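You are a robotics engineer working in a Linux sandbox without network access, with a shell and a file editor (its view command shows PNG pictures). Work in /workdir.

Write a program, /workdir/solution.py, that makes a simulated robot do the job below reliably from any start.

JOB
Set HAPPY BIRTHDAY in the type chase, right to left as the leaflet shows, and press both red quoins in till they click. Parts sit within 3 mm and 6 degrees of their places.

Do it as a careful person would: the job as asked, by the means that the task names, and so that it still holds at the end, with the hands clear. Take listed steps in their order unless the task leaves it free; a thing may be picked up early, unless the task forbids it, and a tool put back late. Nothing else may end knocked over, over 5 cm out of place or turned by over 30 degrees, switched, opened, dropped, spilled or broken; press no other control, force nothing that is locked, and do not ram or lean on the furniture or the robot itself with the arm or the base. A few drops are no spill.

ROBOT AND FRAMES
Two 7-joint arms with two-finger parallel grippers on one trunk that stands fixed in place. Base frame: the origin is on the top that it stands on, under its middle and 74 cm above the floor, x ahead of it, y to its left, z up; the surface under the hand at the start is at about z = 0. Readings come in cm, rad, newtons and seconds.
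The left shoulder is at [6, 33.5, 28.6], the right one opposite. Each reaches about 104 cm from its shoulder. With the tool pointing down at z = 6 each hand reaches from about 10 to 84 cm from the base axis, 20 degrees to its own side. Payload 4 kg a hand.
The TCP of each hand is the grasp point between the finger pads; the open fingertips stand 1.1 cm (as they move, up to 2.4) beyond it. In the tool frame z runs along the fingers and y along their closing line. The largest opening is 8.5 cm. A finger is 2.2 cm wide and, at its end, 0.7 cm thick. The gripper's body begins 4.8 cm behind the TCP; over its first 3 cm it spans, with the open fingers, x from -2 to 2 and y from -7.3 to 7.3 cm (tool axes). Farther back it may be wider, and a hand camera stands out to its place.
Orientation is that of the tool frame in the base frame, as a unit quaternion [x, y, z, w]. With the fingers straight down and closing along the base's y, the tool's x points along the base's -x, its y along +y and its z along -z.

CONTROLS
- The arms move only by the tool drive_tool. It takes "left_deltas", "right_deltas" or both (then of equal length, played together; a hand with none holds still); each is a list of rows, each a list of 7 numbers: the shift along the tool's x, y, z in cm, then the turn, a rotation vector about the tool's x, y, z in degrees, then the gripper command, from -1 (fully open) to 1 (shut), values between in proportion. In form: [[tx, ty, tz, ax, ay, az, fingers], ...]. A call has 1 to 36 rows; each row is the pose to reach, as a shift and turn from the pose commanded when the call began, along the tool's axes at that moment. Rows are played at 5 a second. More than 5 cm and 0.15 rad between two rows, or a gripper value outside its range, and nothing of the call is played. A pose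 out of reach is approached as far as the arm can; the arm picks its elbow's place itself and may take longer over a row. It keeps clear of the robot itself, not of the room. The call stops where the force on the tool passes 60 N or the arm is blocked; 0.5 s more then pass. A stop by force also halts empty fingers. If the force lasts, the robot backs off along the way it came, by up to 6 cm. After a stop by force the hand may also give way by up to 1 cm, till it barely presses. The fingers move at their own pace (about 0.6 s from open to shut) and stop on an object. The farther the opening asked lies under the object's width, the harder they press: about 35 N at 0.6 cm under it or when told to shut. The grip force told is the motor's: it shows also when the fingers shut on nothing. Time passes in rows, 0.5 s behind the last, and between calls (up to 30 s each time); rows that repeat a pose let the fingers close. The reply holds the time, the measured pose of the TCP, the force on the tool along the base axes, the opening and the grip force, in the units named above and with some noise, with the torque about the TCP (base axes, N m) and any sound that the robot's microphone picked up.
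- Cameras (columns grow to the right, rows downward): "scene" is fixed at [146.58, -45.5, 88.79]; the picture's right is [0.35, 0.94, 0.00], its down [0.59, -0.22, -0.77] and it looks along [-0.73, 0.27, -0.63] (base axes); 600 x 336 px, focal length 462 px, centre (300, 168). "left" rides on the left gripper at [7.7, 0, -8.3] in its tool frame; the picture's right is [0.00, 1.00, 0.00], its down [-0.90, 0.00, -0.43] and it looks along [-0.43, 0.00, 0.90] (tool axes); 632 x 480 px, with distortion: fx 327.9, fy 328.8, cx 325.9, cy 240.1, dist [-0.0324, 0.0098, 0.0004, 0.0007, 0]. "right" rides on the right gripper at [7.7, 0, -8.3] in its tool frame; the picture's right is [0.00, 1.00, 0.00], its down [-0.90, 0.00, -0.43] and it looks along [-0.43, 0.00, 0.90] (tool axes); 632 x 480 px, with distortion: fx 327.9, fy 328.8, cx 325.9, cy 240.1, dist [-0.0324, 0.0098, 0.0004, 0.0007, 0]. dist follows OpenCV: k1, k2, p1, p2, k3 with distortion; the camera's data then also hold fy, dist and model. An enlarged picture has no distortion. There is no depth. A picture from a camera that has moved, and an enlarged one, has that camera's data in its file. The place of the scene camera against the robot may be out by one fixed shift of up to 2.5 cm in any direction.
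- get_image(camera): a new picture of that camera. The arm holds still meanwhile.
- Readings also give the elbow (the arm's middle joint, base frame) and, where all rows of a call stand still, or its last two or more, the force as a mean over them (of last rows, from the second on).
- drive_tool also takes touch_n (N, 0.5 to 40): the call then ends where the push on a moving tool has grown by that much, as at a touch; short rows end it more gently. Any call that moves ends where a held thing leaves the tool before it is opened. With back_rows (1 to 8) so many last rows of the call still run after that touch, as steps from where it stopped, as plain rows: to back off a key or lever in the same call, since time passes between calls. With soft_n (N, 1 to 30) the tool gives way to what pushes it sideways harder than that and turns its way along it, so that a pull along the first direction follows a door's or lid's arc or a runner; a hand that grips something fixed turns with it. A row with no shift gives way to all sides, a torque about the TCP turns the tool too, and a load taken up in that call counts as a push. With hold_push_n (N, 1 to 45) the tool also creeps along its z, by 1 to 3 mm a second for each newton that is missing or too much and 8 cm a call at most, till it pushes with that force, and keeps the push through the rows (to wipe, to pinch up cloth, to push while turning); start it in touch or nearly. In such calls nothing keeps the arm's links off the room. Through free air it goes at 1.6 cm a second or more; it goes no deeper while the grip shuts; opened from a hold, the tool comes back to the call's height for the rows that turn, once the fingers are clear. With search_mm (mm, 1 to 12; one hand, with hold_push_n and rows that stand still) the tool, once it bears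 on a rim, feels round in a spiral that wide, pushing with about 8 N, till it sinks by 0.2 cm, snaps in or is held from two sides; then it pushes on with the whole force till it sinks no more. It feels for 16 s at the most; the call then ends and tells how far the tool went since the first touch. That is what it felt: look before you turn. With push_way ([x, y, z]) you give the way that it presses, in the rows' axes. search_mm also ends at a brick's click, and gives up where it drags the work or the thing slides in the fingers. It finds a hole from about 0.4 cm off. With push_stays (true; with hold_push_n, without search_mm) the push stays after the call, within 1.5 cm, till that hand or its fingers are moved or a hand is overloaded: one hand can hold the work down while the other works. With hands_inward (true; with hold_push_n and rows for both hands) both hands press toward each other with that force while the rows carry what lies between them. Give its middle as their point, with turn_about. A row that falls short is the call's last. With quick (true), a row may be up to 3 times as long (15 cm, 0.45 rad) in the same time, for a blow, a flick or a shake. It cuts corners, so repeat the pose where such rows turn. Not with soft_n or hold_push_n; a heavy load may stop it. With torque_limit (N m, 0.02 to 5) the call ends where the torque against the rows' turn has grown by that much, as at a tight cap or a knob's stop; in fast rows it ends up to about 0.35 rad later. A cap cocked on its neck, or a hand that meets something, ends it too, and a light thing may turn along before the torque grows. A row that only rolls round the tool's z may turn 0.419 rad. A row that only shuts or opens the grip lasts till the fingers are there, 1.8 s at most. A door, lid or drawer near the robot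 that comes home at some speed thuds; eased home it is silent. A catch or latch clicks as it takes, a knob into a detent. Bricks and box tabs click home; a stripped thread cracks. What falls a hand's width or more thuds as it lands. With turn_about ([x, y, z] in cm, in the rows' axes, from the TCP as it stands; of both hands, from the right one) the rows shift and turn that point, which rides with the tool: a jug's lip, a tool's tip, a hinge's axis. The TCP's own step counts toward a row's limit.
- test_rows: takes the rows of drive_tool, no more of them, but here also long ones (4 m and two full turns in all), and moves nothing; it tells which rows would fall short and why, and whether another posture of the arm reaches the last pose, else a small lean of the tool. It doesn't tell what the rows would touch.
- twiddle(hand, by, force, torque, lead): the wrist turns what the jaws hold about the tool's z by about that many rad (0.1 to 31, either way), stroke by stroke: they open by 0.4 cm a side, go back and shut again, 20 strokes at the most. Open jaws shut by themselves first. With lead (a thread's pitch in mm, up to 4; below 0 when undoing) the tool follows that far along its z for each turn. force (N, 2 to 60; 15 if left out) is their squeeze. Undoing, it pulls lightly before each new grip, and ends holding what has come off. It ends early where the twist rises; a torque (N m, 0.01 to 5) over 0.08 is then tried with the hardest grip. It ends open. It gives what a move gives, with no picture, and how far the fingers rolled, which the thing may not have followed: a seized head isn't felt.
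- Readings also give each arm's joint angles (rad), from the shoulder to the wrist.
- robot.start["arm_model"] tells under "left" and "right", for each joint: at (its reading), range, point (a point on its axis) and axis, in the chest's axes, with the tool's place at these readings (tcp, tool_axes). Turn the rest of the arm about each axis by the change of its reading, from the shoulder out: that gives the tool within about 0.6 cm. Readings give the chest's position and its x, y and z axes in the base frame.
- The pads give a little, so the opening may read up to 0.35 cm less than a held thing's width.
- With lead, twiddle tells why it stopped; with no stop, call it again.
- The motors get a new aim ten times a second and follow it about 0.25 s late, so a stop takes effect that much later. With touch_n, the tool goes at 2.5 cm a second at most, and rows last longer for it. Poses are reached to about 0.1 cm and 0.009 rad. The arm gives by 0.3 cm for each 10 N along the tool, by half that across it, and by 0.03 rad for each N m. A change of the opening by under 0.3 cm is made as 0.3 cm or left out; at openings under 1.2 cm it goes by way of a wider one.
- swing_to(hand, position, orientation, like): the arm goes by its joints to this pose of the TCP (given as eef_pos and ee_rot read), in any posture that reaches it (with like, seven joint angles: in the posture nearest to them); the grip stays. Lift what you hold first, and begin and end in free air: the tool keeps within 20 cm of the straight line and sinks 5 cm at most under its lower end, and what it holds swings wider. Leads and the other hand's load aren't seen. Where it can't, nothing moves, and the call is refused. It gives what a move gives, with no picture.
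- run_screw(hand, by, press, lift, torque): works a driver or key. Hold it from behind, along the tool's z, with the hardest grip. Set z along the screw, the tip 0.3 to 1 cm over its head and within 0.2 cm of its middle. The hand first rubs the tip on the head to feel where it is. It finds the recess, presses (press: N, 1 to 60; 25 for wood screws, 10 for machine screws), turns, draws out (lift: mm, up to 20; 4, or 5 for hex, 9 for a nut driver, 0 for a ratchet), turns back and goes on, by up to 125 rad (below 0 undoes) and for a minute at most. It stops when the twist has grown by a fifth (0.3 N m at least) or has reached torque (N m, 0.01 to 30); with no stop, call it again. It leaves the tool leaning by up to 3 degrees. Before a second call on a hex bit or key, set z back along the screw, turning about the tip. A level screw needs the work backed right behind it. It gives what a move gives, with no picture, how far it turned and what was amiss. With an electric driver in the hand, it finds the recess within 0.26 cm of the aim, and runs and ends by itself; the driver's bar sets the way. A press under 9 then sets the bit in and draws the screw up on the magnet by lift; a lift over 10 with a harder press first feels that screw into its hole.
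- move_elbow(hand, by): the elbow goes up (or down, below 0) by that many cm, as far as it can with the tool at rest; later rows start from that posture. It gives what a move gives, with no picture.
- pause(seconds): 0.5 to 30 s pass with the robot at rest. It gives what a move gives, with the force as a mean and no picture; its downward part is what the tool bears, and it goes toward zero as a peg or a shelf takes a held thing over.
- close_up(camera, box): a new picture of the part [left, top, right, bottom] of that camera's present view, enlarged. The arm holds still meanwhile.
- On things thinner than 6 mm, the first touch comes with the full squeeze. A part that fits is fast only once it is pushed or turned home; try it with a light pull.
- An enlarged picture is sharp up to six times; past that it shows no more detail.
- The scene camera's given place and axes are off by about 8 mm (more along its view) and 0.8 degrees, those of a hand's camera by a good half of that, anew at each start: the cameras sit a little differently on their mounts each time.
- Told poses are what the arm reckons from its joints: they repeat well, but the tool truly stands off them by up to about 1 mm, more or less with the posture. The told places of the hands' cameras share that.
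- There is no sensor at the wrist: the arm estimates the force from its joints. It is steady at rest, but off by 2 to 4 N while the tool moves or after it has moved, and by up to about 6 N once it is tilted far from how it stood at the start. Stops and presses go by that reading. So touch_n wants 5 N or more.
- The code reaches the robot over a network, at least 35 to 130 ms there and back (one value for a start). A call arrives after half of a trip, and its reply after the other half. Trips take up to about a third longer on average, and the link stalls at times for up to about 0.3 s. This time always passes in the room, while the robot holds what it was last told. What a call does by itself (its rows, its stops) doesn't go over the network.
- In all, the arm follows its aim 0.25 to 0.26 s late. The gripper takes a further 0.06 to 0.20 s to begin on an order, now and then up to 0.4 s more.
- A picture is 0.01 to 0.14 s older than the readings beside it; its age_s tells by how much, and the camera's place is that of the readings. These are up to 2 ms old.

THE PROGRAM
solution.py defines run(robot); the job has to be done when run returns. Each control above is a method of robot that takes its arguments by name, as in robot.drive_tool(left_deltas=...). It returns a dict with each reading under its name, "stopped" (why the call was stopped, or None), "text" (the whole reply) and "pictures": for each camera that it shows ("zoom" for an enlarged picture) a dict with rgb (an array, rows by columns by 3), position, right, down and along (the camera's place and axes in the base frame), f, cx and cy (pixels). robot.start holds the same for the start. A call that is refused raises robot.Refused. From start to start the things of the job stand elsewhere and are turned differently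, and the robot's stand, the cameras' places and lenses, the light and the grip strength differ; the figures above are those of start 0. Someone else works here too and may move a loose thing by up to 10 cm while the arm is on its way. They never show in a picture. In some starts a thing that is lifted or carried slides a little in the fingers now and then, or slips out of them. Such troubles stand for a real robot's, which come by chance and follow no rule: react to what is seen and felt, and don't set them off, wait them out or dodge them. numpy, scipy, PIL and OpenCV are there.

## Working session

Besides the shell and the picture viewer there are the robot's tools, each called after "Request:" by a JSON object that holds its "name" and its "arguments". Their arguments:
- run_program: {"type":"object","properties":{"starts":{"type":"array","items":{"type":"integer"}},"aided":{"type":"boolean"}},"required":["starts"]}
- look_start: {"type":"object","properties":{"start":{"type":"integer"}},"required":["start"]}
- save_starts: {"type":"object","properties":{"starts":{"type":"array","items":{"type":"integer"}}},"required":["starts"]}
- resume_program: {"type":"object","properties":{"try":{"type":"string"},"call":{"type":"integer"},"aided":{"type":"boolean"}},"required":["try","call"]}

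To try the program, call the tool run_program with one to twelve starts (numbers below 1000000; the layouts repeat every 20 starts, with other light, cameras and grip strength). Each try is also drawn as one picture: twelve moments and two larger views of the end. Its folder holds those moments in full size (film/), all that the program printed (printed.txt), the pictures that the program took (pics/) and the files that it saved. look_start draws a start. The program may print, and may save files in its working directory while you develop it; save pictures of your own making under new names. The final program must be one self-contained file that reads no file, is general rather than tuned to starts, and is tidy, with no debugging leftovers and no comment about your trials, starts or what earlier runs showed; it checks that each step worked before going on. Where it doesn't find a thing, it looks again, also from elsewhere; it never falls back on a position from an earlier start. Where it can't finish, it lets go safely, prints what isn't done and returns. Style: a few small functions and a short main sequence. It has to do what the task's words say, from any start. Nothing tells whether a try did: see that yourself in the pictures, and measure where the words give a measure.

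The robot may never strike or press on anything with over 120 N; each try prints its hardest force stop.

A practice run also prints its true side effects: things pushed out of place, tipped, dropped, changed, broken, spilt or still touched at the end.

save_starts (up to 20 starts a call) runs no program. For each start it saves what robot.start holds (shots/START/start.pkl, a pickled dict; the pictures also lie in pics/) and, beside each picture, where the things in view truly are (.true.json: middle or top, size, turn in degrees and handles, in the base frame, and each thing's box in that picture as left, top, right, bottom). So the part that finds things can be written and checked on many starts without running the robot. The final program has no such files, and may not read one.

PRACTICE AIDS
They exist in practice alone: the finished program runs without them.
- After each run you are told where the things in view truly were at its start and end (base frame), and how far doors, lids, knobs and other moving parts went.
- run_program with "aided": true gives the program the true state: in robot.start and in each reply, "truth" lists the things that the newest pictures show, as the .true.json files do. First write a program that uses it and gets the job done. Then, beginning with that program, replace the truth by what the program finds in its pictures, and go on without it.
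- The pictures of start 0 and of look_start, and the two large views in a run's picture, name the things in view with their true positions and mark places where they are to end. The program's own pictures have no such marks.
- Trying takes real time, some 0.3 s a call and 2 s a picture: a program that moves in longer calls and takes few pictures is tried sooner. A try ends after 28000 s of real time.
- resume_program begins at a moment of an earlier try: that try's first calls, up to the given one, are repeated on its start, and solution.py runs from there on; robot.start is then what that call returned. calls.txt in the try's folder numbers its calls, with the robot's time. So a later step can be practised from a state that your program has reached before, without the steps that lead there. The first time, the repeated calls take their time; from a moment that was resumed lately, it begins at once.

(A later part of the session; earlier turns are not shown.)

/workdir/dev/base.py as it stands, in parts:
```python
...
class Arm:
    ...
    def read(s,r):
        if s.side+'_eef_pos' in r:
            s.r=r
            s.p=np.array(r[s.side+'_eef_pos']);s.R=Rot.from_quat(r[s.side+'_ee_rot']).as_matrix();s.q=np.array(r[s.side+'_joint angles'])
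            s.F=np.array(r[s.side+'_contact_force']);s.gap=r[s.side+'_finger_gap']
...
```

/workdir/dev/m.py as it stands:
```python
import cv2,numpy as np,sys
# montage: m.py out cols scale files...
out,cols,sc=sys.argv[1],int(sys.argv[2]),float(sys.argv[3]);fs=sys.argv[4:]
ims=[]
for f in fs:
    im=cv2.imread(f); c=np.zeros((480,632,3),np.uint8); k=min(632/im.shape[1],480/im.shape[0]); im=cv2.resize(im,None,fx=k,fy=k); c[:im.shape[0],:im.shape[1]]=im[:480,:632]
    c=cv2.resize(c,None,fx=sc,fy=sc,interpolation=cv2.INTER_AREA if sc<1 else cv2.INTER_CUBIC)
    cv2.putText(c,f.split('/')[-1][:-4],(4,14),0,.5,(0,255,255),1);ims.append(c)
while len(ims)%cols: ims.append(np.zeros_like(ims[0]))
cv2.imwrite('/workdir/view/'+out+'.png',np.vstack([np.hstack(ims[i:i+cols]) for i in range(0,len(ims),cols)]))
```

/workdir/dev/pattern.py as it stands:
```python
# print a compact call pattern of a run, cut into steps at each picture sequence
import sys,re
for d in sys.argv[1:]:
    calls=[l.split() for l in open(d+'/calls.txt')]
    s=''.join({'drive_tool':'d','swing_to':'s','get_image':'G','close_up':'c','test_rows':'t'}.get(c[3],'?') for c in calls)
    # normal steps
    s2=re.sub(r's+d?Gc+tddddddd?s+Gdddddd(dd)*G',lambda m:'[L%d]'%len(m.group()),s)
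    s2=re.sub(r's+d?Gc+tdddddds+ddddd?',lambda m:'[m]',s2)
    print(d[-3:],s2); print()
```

```bash
cd /workdir; cmp solution.py old/solution_058.py && echo same; wc -l solution.py; python3 dev/pattern.py runs/058_start34* runs/059_start35* | sed 's/\[L2[01]\]/L/g; s/\[m\]/m/g' | cut -c1-1400
```

```text
same
1351 solution.py
340 ddssGsGsGsGssGsGsGsGssGsGsGsGsGcccccccL[L26]ssdGcsdGccsdGctddddddsGdddddddddGsdGccccLLmsdGctddddddsGdddddGddddddddddsdGcsGsGssdGccmLLsdGcmLLLLLmLmsdGctddddddsGdddddGddddddddds

341 ddssGsGsGsGssGsGsGsGssGsGsGsGsGcccccsGcsGccLsdGccccLLmLLssdGctddddddsGddddGdddddddddddsdGcmLmLmLLLLmLLssdGcsdGcmsdGctddddddsGddddGdddddddddds

342 ddssGsGsGsGssGsGsGsGssGsGsGsGsGccccccLLLsdGccsGccccmLLssdGccmsdGctddddddsGdddddddGddddddddsdGccsGcmLLLLLLLsdGcsdGcssdGcsdGcmLmsdGctddddddsGdddddGddddddddds

343 ddsGsGsGsGsssGsGsGsGssGsGsGsGsGcccccccsGccc[L26]LLLLsdGcccccmsdGctddddddsGdddddddGddddddddddddLssdGctdddddddsdGcsGcsGcsGcsGcsGsGsGsGsdddddddssddddsdGcLLLLLmLmLmsdGctddddddsGddddGdddddddddds

344 ddsGsGsGsGssGsGsGsGssGsGsGsGsGcccccsGccccsGcsGcLLLmLLsdGctddddddsGdddddGddddddddddssdGccccmLmLLLssdGsdGcmLmLLLmsdGctddddddsGddddGddddddddds

345 ddsGsGsGsGssGsGsGsGssGsGsGsGsGccccccmLmLLsdGcssGcccsGcccsGcssGccmLLm[L34]ddddddddddmLmLmLmLmLLLLm[L34]ddddddddds

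346 ddssGsGsGsGssGsGsGsGssGsGsGsGsGccccccLsdGccccccccLLLLmsdGctddddddsGdddddddGddddddddddLLLLsdGcmLLmLmLsdGcsGcsdGctddddddsGdddddddGddddddddddds

347 ddssGsGsGsGssGsGsGsGssGsGsGsGsGcccsGcsGccccsGcccm[L26]LLLLmsdGctddddddsGddddGddddddddLsdGcmLmsdGctddddddsGdddddddddGLsdGcccLLLmLssdGctddddddsGddddGdddddddddds

348 ddssGsGsGsGssGsGsGsGssGsGsGsGsGcccccccLsdGccccmLLLLsdGctddddddsGddddGddddddddmLLsdGccccsGcmLLLLLmLmsdGctddddddsGddddGdddddddddddds

349 ddssGsGsGsGssGsGsGsGssGsGsGsGsGccccccccLLLsdGcccccLLsdGctddddddsGddddGddddddddddddmLLsdGccmLLmLLLLmsdGctddddddsGddddGddddddddds

350 ddssGsGsGsGssGsGsGsGssGsGsGsGsGccccc[L26]LLsdGccccccsdGctddddddsGdddddddddGLsdGctddddddsGddddGdddddddddsdGcsdGcccsdGcsdGcmsdGc[L19]ssdGcLmLLsdGctddddddsdsdGcsGLLsdGcmLmLmsdGctddddddsGdddddddGdddddddddds

351 ddsGsGsGsGsssGsGsGsGssGsGsGsGsGccccLLLsdGccccsGccssdGcccLmLmsdGctddddddsGddddGdddddddddmssdGctddddddsdsdGsGsGsddddddddsddddsdGcLmLmLLmLLLmLmsdGctddddddsGddddGddddddddds

352 ddsGsGsGsGssGsGsGsGssGsGsGsGsGccccccccsdGctddddddsdsdGcccsGccccsdGctdddddddsdGccsGccmLsdGctddddddssdGcsGcsGcsddddddddsddddmLLsdGccccsGcccsGccsGcsGccsGssGssGsssdddddddssddddsdGccLLssdGctddddddsGddddGddddddddddLLmLmLLLsdGcsGcsGsGsGsGsdddddddssddddsdGcLmLmssdGctddddddsGdddddddddGdddddddddddds

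353 ddsGsGsGsGssGsGsGsGssGsGsGsGsGccccccccLLLsdGccccsGcssdGcssGccLL[L34]ddddddddmLLmLmLsdGcmLLmLmLmsdGctddddddsGdddddGddddddddds

354 ddssGsGsGsGssGsGsGsGssGsGsGsGsGccccLsdGctddddddsdsdGccccsGccsGsddddddddsddddLLsdGcccccLsdGctddddddsdsdGcsGcsdGctddddsdGcsGcsdGctddddsdGcsGcsdGctddddddssdGcsGcsGcsddddddddsddddmL[L24]dddddddddddmLLsdGccsGcsGsGsGsGsdddddddssddddsdGcsGcmLLLLLLsdGctddddddsGddddGddddddddddds

355 ddssGsGsGsGssGsGsGsGssGsGsGsGsGccccccc[L26]sdGcccccsGccmLLLLmsdGctddddddsGddddGddddddddmLLssdGctddddddsGdddddddddGmLmLLsdGccLmLmsdGctddddddsGdddddddGdddddddds

356 ddsGsGsGsGssGsGsGsGssGsGsGsGsGcccccssGcsGcccccsGccLmLLmLLsdGctddddddsdsdGccsGsGccsGcccsGcsGcsGssdddddddsddddsdGccsGsGssdGsG[L22]ddddddddmLmLmLmLmsdGcmLLmLmLsdGcsGcsGcsGsGssdGssGssdGctddddddsGddddGdddddddds

357 ddsGsGsGsGssGsGsGsGssGsGsGsGsGccccccLsdGcccLLLLsdGccccssdGmsdGctddddddsGdddddGddddddddddLLsdGccm[L26]LLLssdGcmLmLmsdGctddddddsGddddGddddddddddds

358 ddsGsGsGsGssGsGsGsGssGsGsGsGsGccccccsGcc[L26]LL[L22]LsdGccccmsdGctddddddsGdddddGddddddddddmLLLLLsdGcsssGcLLmLmsdGctddddddsGdddddddGddddddddddds

359 ddsGsGsGsGssGsGsGsGssGsGsGsGsGccccccccLLLsdGcccsGcccsGccssdGcsGccmLLsdGcctddddddsGdddddGddddddddddddd[L27]LLmLLLLmLsdGctddddddsGddddGdddddddddds
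```

```bash
cd /workdir; for d in runs/058_start34* runs/059_start35*; do echo "== $d: $(wc -l < $d/calls.txt) calls; printed: $(wc -c < $d/printed.txt)"; done; ls runs/059_start352 | head -20; cat dev/pattern.py; cat dev/odd.py
```

```text
== runs/058_start340: 484 calls; printed: 0
== runs/058_start341: 486 calls; printed: 0
== runs/058_start342: 485 calls; printed: 0
== runs/058_start343: 502 calls; printed: 0
== runs/058_start344: 484 calls; printed: 0
== runs/058_start345: 574 calls; printed: 0
== runs/058_start346: 446 calls; printed: 0
== runs/058_start347: 467 calls; printed: 0
== runs/058_start348: 459 calls; printed: 0
== runs/058_start349: 438 calls; printed: 0
== runs/059_start350: 504 calls; printed: 0
== runs/059_start351: 543 calls; printed: 0
== runs/059_start352: 634 calls; printed: 0
== runs/059_start353: 513 calls; printed: 0
== runs/059_start354: 587 calls; printed: 0
== runs/059_start355: 497 calls; printed: 0
== runs/059_start356: 627 calls; printed: 0
== runs/059_start357: 470 calls; printed: 0
== runs/059_start358: 454 calls; printed: 0
== runs/059_start359: 440 calls; printed: 0
calls.txt
film
film.png
pics
printed.txt
solution.py
# print a compact call pattern of a run, cut into steps at each picture sequence
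import sys,re
for d in sys.argv[1:]:
    calls=[l.split() for l in open(d+'/calls.txt')]
    s=''.join({'drive_tool':'d','swing_to':'s','get_image':'G','close_up':'c','test_rows':'t'}.get(c[3],'?') for c in calls)
    # normal steps
    s2=re.sub(r's+d?Gc+tddddddd?s+Gdddddd(dd)*G',lambda m:'[L%d]'%len(m.group()),s)
    s2=re.sub(r's+d?Gc+tdddddds+ddddd?',lambda m:'[m]',s2)
    print(d[-3:],s2); print()
# list the pictures round the irregular steps of a run
import sys,re,glob
d=sys.argv[1]
calls=[l.split() for l in open(d+'/calls.txt')]
s=''.join({'drive_tool':'d','swing_to':'s','get_image':'G','close_up':'c','test_rows':'t'}.get(c[3],'?') for c in calls)
pics=sorted(glob.glob(d+'/pics/*.png'))[3:]
idx=[i for i,c in enumerate(s) if c in 'Gc']
assert len(idx)==len(pics),(len(idx),len(pics))
at=dict(zip(idx,pics))
for m in re.finditer(sys.argv[2],s):
    i=m.start()
    print(*[at[j] for j in idx if j>=i and s[j]=='G'][:int(sys.argv[3])])
```

```bash
cd /workdir; python3 - <<'E'
import re,glob
for d in sorted(glob.glob('runs/058_start34*')+glob.glob('runs/059_start35*')):
    calls=[l.split() for l in open(d+'/calls.txt')]
    s=''.join({'drive_tool':'d','swing_to':'s','get_image':'G','close_up':'c','test_rows':'t'}.get(c[3],'?') for c in calls)
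    from collections import Counter
    pats=Counter(m.group(1) for m in re.finditer(r'ct(d+s+d*s?d?G)',s))
    print(d[-3:],dict(pats))
E
head -5 runs/059_start352/calls.txt; grep -n "def " solution.py | head -120
```

```text
340 {'ddddddsG': 15, 'ddddddsddddsdG': 4}
341 {'ddddddsG': 14, 'ddddddssG': 1, 'ddddddsddddsdG': 3, 'ddddddssddddsdG': 1}
342 {'ddddddsG': 15, 'ddddddsddddsdG': 3, 'ddddddssddddsdG': 1}
343 {'ddddddsG': 15, 'ddddddsddddsdG': 4, 'dddddddsdG': 1}
344 {'ddddddsG': 15, 'ddddddsddddsdG': 3, 'ddddddssddddsdG': 1}
345 {'ddddddsddddsdG': 8, 'ddddddsG': 15}
346 {'ddddddsG': 15, 'ddddddsddddsdG': 4}
347 {'ddddddsddddsdG': 4, 'ddddddsG': 15, 'ddddddssddddsdG': 1}
348 {'ddddddsG': 15, 'ddddddsddddsdG': 4, 'ddddddssddddsdG': 1}
349 {'ddddddsG': 15, 'ddddddsddddsdG': 3, 'ddddddssddddsdG': 1}
350 {'ddddddsG': 15, 'ddddddsddddsdG': 5, 'ddddddsdsdG': 1}
351 {'ddddddsG': 15, 'ddddddsddddsdG': 5, 'ddddddsdsdG': 1, 'ddddddssddddsdG': 1}
352 {'ddddddsdsdG': 1, 'dddddddsdG': 1, 'ddddddsddddsdG': 3, 'ddddddsG': 15, 'ddddddssdG': 1}
353 {'ddddddsG': 15, 'ddddddsddddsdG': 5}
354 {'ddddddsG': 15, 'ddddddsdsdG': 2, 'ddddsdG': 2, 'ddddddssdG': 1, 'ddddddsddddsdG': 1}
355 {'ddddddsG': 15, 'ddddddsddddsdG': 7}
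356 {'ddddddsG': 15, 'ddddddsddddsdG': 8, 'ddddddssddddsdG': 2, 'ddddddsdsdG': 1}
357 {'ddddddsG': 15, 'ddddddsddddsdG': 5}
358 {'ddddddsG': 13, 'ddddddssG': 2, 'ddddddsddddsdG': 3}
359 {'ddddddsG': 15, 'ddddddsddddsdG': 3}
1 1.1 s drive_tool
2 2.7 s drive_tool
3 6.0 s swing_to
4 6.0 s get_image
5 8.5 s swing_to
62:    def __post_init__(self):
76:def spin(yaw):
80:def to_world(pose, xy):
84:def to_local(pose, xy):
88:def at_height(xy, z):
92:def wrap(angle):
96:def apart(a, b):
100:def grid(middle, half, step):
106:def outside(local, half):
113:def table_colour(rgb):
122:    def __init__(self, picture, mount, white=None):
128:    def remount(self, mount):
133:    def pixels(self, xy, z):
144:    def shows(self, xy, z, margin=0.0):
148:    def scale(self, xy):
152:    def sample(self, xy, z):
157:    def along_rays(self, xy, z, new_z):
161:def is_table(colours):
166:def warmth(colours):
173:def letter_distances(name):
186:def box_outline(top, foot, half):
194:def draw_block(view, xy, name, pose, base, blur):
196:    def cover(distance):
214:def patch(view, middle, z, step):
222:def guess_blocks(view, spot, base, names):
238:def fit_block(view, name, pose, base, top_only=False):
247:    def paint(pose):
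258:def is_red(view, spot, z):
263:def read_block(view, spot, base=0.0):
269:def warm_spots(view):
283:def shows_bare_table(view, part):
287:def hides(view, xy, z, part):
293:def footprint(view, chase, outline):
306:def pieces_of(thing):
315:def unknown_things(view, chase, middle, known):
333:def darkest_on_side(view, part, twist):
342:def quoin_attitude(views, pose):
353:    def errors(pose, turn):
371:def map_layers(views, z):
378:def best_place(layers, stencil, size, yaws):
389:def share(mask):
393:def slot_distance(local):
397:def find_chase(views):
398:    def stencil(local):
406:def find_leaflet(table, chase):
408:    def stencil(local):
418:def chase_edges(ends):
433:def trace_edges(view, pose, points, normals, reach):
447:def edge_errors(view, pose, points, normals, rays):
453:def fit_chase(views, pose, ends, mount=None):
459:    def errors(values, traces):
487:def tool_turn(yaw, lean=0.0):
492:def yaw_of(turn):
500:    def __init__(self, robot, side):
518:    def note(self, reply):
525:    def check(self, reply, touch=None):
532:    def rows(self, position, turn, step):
538:    def drive(self, position, turn=None, step=2.0, touch=None):
549:    def can_drive(self, position, turn):
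552:    def open_to(self, opening):
558:    def grip(self):
563:    def swing(self, joints):
577:    def look(self):
580:    def close_up(self, view, spot):
587:    def skeleton(self, joints):
596:    def posture(self, position, turn):
608:    def balls(self, joints, opening, loaded=False):
627:def box(pose, z, half, tilt=0.0):
631:def box_distance(points, centre, axes, half):
639:    def __init__(self, robot):
648:    def along(self):
652:    def in_line(self, index, x, dy=0.0):
655:    def set_parts(self):
659:    def ends(self):
664:    def next_part(self):
670:    def visits(self, spot):
673:    def at(self, spot):
677:    def inside(self, points):
682:    def room(self, centres, radii):
694:    def clearance(self, centres, radii, but=None):
704:def rise(arm):
709:def raised(joints, by, aside=0.0):
714:def way_is_free(scene, arm, postures):
722:def swing_round(scene, arm, goal):
733:def park(scene, arm):
741:def travel(scene, arm, goal):
750:def effort(scene, arm, joints, spot):
757:def aim_camera(scene, spot, distance, arms=None, yaws=np.radians(range(0, 360, 30)), leans=(0.26, 0, 0.6, -0.3, 0.9)):
780:def look_over(scene, x, y, lean):
791:def survey(scene):
810:def calibrate(scene, arm):
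825:def measure_chase(scene, view):
833:def seen_in_slot(view, part):
841:def on_table(scene, spot):
845:def loose_spots(scene, view):
850:def read_spot(arm, view, spot, close_ups):
860:def is_sure(part):
864:def observe(scene, view, focus, far=False):
886:def covers(thing, part):
890:def check_lines(scene, view, spot):
898:def note_strays(scene, view, spot, known):
907:def look_down(scene, spot):
934:def tool_pose(grasp, pose, base):
942:def span(grasp, part):
946:def hover_posture(grasp, pose, base):
955:def is_clear(scene, grasp, part, gap=0.15, room=0.15):
963:def setting_grasps(scene):
972:def fetching_grasps(scene):
980:def ranked(scene, grasps, parts, room=0.15):
993:def hover_over(scene, wished, parts):
1010:def can_take(scene, grasp, part):
1017:def take(scene, grasp, part):
1035:def are_free(scene, spots, margin):
1041:def free_spots(scene):
1049:def suits(scene, part):
1055:def carry_to_free_spot(scene):
1070:def put_down(scene):
1089:def side_views(scene, stray):
1100:def inked_side(views, stray):
1105:def rolling_grasps(scene, stray, twist):
```

```bash
cd /workdir; F=""; for r in runs/058_start343 runs/059_start350 runs/059_start351 runs/059_start352 runs/059_start354 runs/059_start356; do o=$(python3 dev/odd.py $r 'ct(ddddddsdsdG|dddddddsdG|ddddddssdG|ddddsdG)' 1); echo "$o"; F="$F $o"; done; python3 dev/m.py a 4 0.75 $F; sed -n 1010,1088p solution.py
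```

```text
runs/058_start343/pics/277_left.png
runs/059_start350/pics/377_right.png
runs/059_start351/pics/283_left.png
runs/059_start352/pics/064_right.png
runs/059_start352/pics/092_right.png
runs/059_start352/pics/157_right.png
runs/059_start354/pics/086_right.png
runs/059_start354/pics/210_left.png
runs/059_start354/pics/228_left.png
runs/059_start354/pics/245_left.png
runs/059_start354/pics/266_left.png
runs/059_start356/pics/231_right.png
def can_take(scene, grasp, part):
    arm = grasp.arm
    position, turn = tool_pose(grasp, part.pose, part.base)
    near = apart(position, arm.aim) < 3 and (turn * arm.turn.inv()).magnitude() < 0.3
    return near and is_clear(scene, grasp, part, 0.08, TIGHT_ROOM - 0.3) and arm.can_drive(position, turn)


def take(scene, grasp, part):
    """Go down from above a part, grip it and lift it; gently if it may be caught in the chase."""
    arm, opening = grasp.arm, span(grasp, part) + grasp.play
    position, turn = tool_pose(grasp, part.pose, part.base)
    arm.open_to(opening)
    arm.drive(position + 2 * UP, turn)
    if arm.drive(position, step=0.4, touch=7) and arm.position[2] > position[2] + 0.35:
        raise Trouble("the fingers met something on the way down")
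    arm.grip()
    amiss = abs(arm.gap - DEPTH) > 0.07 if grasp.direct else arm.gap < EMPTY_GAP
    if amiss or part.base > 0 and arm.drive(arm.position + 1.5 * UP, step=0.25, touch=30):
        arm.open_to(opening)
        raise Trouble("the part couldn't be gripped and lifted")
    arm.load = grasp, part
    scene.parts = [other for other in scene.parts if other is not part]
    arm.drive(position + HOVER)


def are_free(scene, spots, margin):
    """Which spots keep a margin from the chase and from the loose parts."""
    gaps = [outside(to_local(scene.chase, spots), CHASE_HALF)] + [apart(spots, part.pose) - 1.5 for part in scene.parts]
    return np.min(gaps, 0) > margin


def free_spots(scene):
    """Places of the table with room all round that haven't been tried yet, handiest first."""
    spots = MAP[::5, ::5][ndimage.distance_transform_edt(scene.table)[::5, ::5] * MAP_STEP > 4.5]
    spots = spots[are_free(scene, spots, 4.5) & (scene.visits(spots) == 0)]
    handy = np.abs(apart(spots, scene.arm.shoulder) - 50) < 17
    return spots[np.argsort(apart(spots, scene.arm.position) + 0.5 * apart(spots, scene.chase) + 100 * ~handy)]


def suits(scene, part):
    """Whether a part can go straight into the chase from where it stands or, if unread, be rolled any way."""
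    needs = [setting_grasps(scene)] if part.name else [rolling_grasps(scene, part, twist) for twist in SIDES]
    return all(any(ranked(scene, grasps, [part])) for grasps in needs)


def carry_to_free_spot(scene):
    """Carry the held part above a free spot, if possible one that suits what comes next; the part as it will stand."""
    arm, spots = scene.arm, free_spots(scene)[:120]
    grasp, part = arm.load
    twists = (0, -0.4, 0.4, -0.9, 0.9, -1.6, 1.6, -2.4, 2.4)
    for choosy, spot, twist in itertools.product((True, False), spots, twists):
        moved = replace(part, pose=np.r_[spot, yaw_of(arm.turn) - grasp.twist + twist], base=0.0, misfit=1.0)
        joints = hover_posture(grasp, moved.pose, 0.0)
        fits = joints is not None and (not choosy or suits(scene, moved)) and is_clear(scene, grasp, moved)
        if fits and travel(scene, arm, joints):
            scene.visited.append(spot)
            return moved
    raise Trouble("no place was found to put the part down")


def put_down(scene):
    """Put the held part on the table. One that was on its way into the chase has to be read again."""
    arm, (grasp, _) = scene.arm, scene.arm.load
    part = carry_to_free_spot(scene)
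    position, _ = tool_pose(grasp, part.pose, 0.0)
    arm.drive(position + 3 * UP)
    touched = arm.drive(position - (0.1 if part.name else 1.0) * UP, step=0.4, touch=6)
    if touched and arm.position[2] > position[2] + 1.8:
        raise Trouble("something stood where the part was to be put down")
    arm.open_to(arm.gap + 1.4)
    scene.parts.append(replace(part, name=None) if grasp.direct else part)
    arm.drive(position + HOVER)


# ---------------------------------------------------------------- putting right what lies astray

SIDES = np.arange(4) * QUARTER
```

View /workdir/view/a.png

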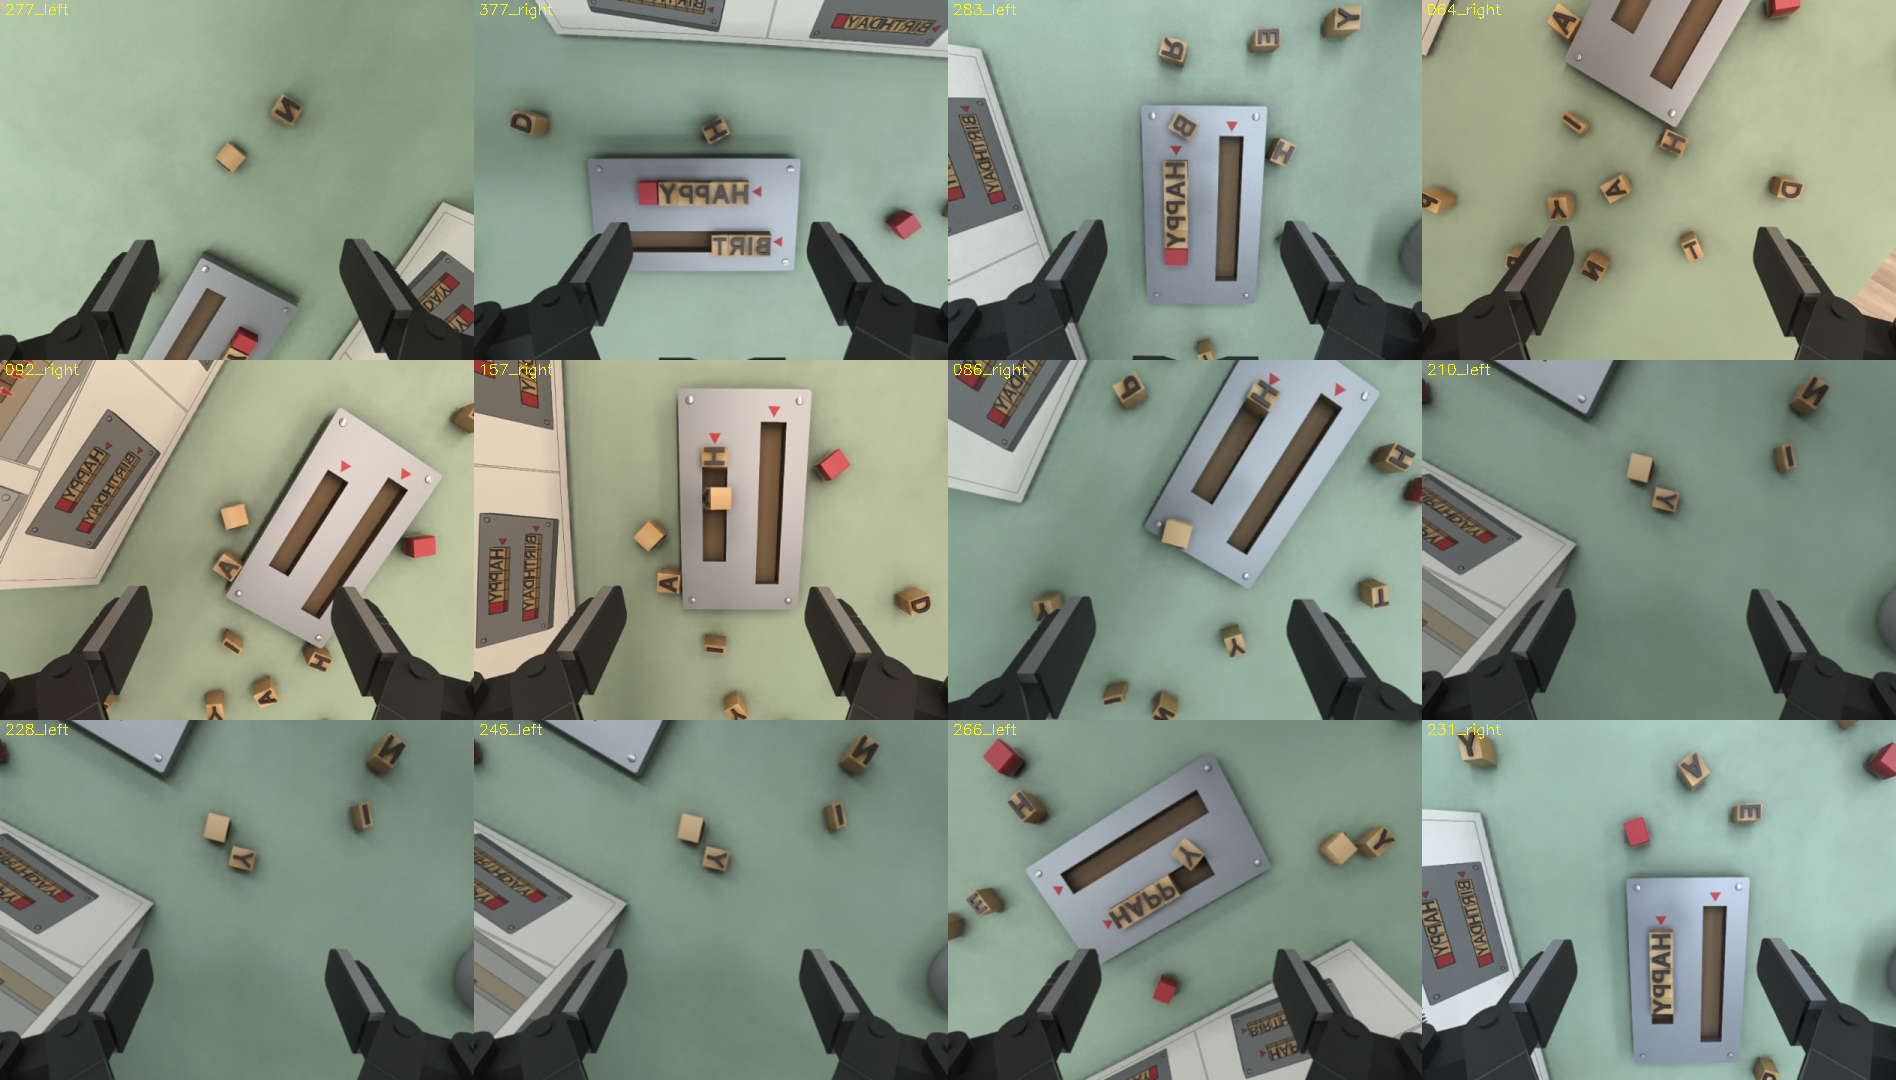

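```bash
cd /workdir; F=""; for r in runs/058_start343 runs/059_start350 runs/059_start351 runs/059_start352 runs/059_start354 runs/059_start356; do F="$F $(ls $r/pics/*.png | tail -1)"; done; echo $F; python3 dev/m.py a 3 1.0 $F; python3 -c "import ast;ast.parse(open('solution.py').read());print('ok')"; grep -nE "open\(|pickle|truth|imwrite|\.save\(" solution.py; for r in runs/058_start34* runs/059_start35*; do cmp -s $r/solution.py solution.py || echo "differs $r"; done
```

```text
runs/058_start343/pics/536_right.png runs/059_start350/pics/540_right.png runs/059_start351/pics/579_right.png runs/059_start352/pics/689_left.png runs/059_start354/pics/627_right.png runs/059_start356/pics/671_left.png
ok
```

View /workdir/view/a.png

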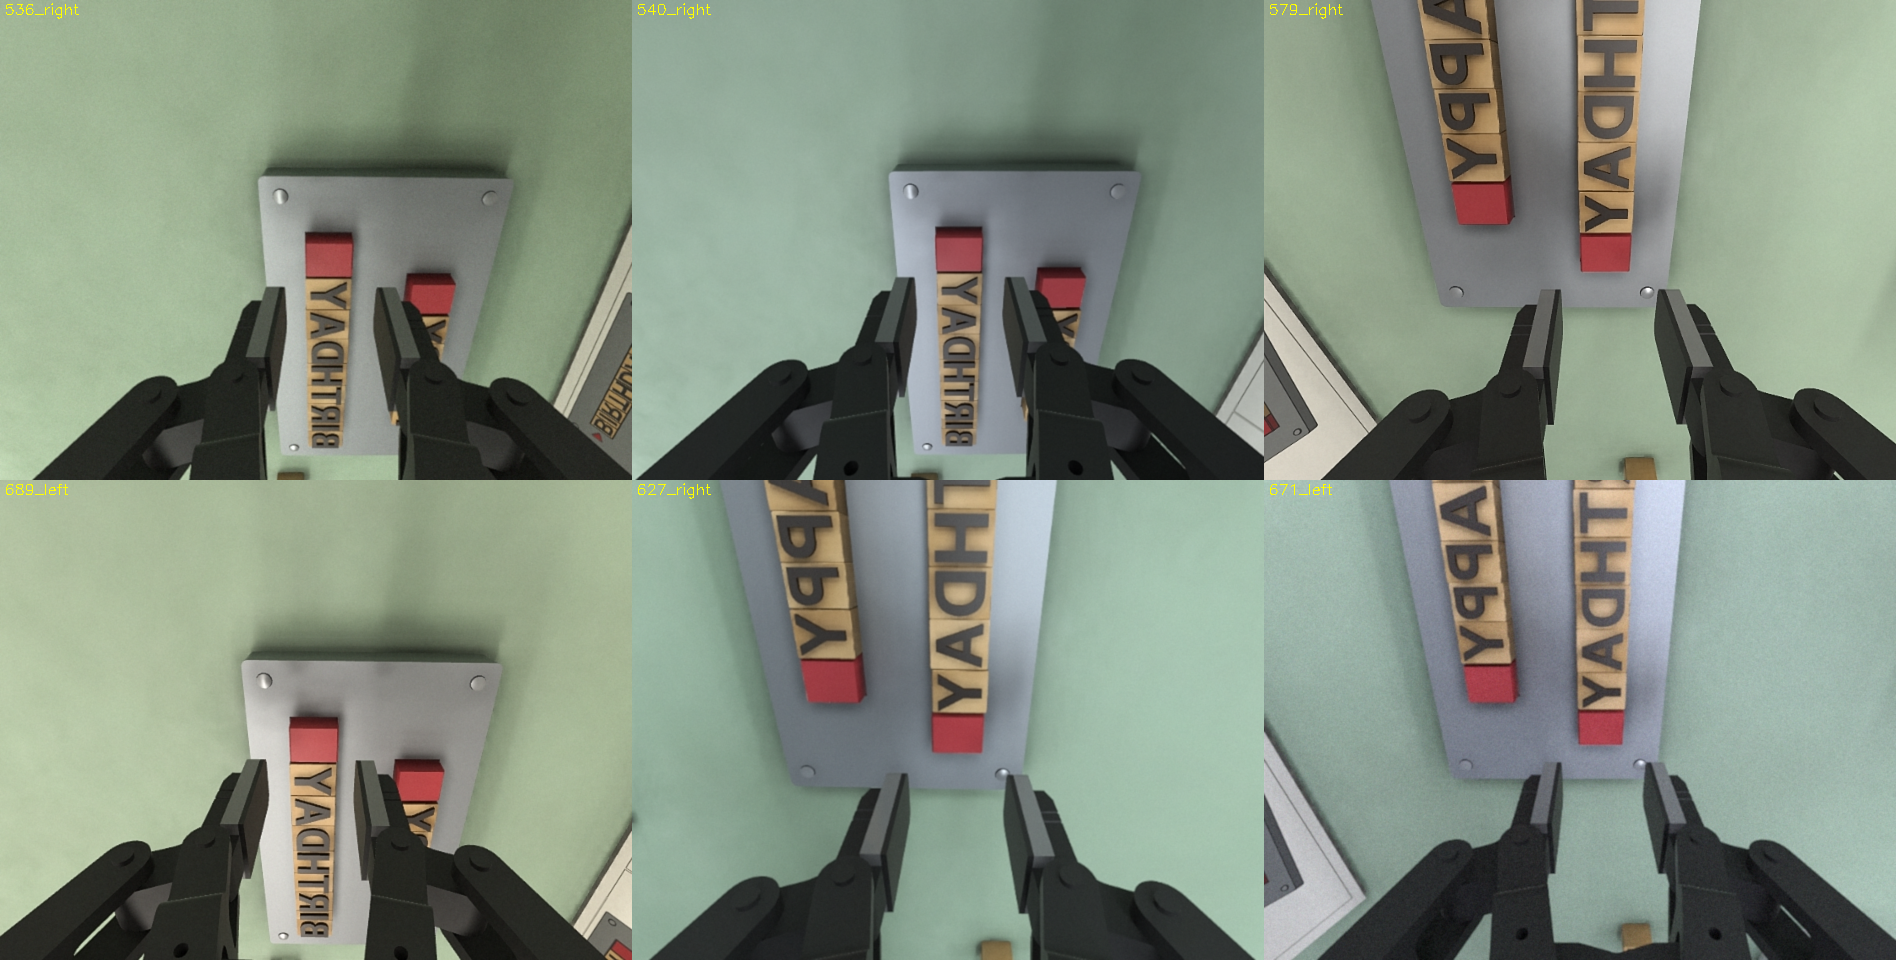

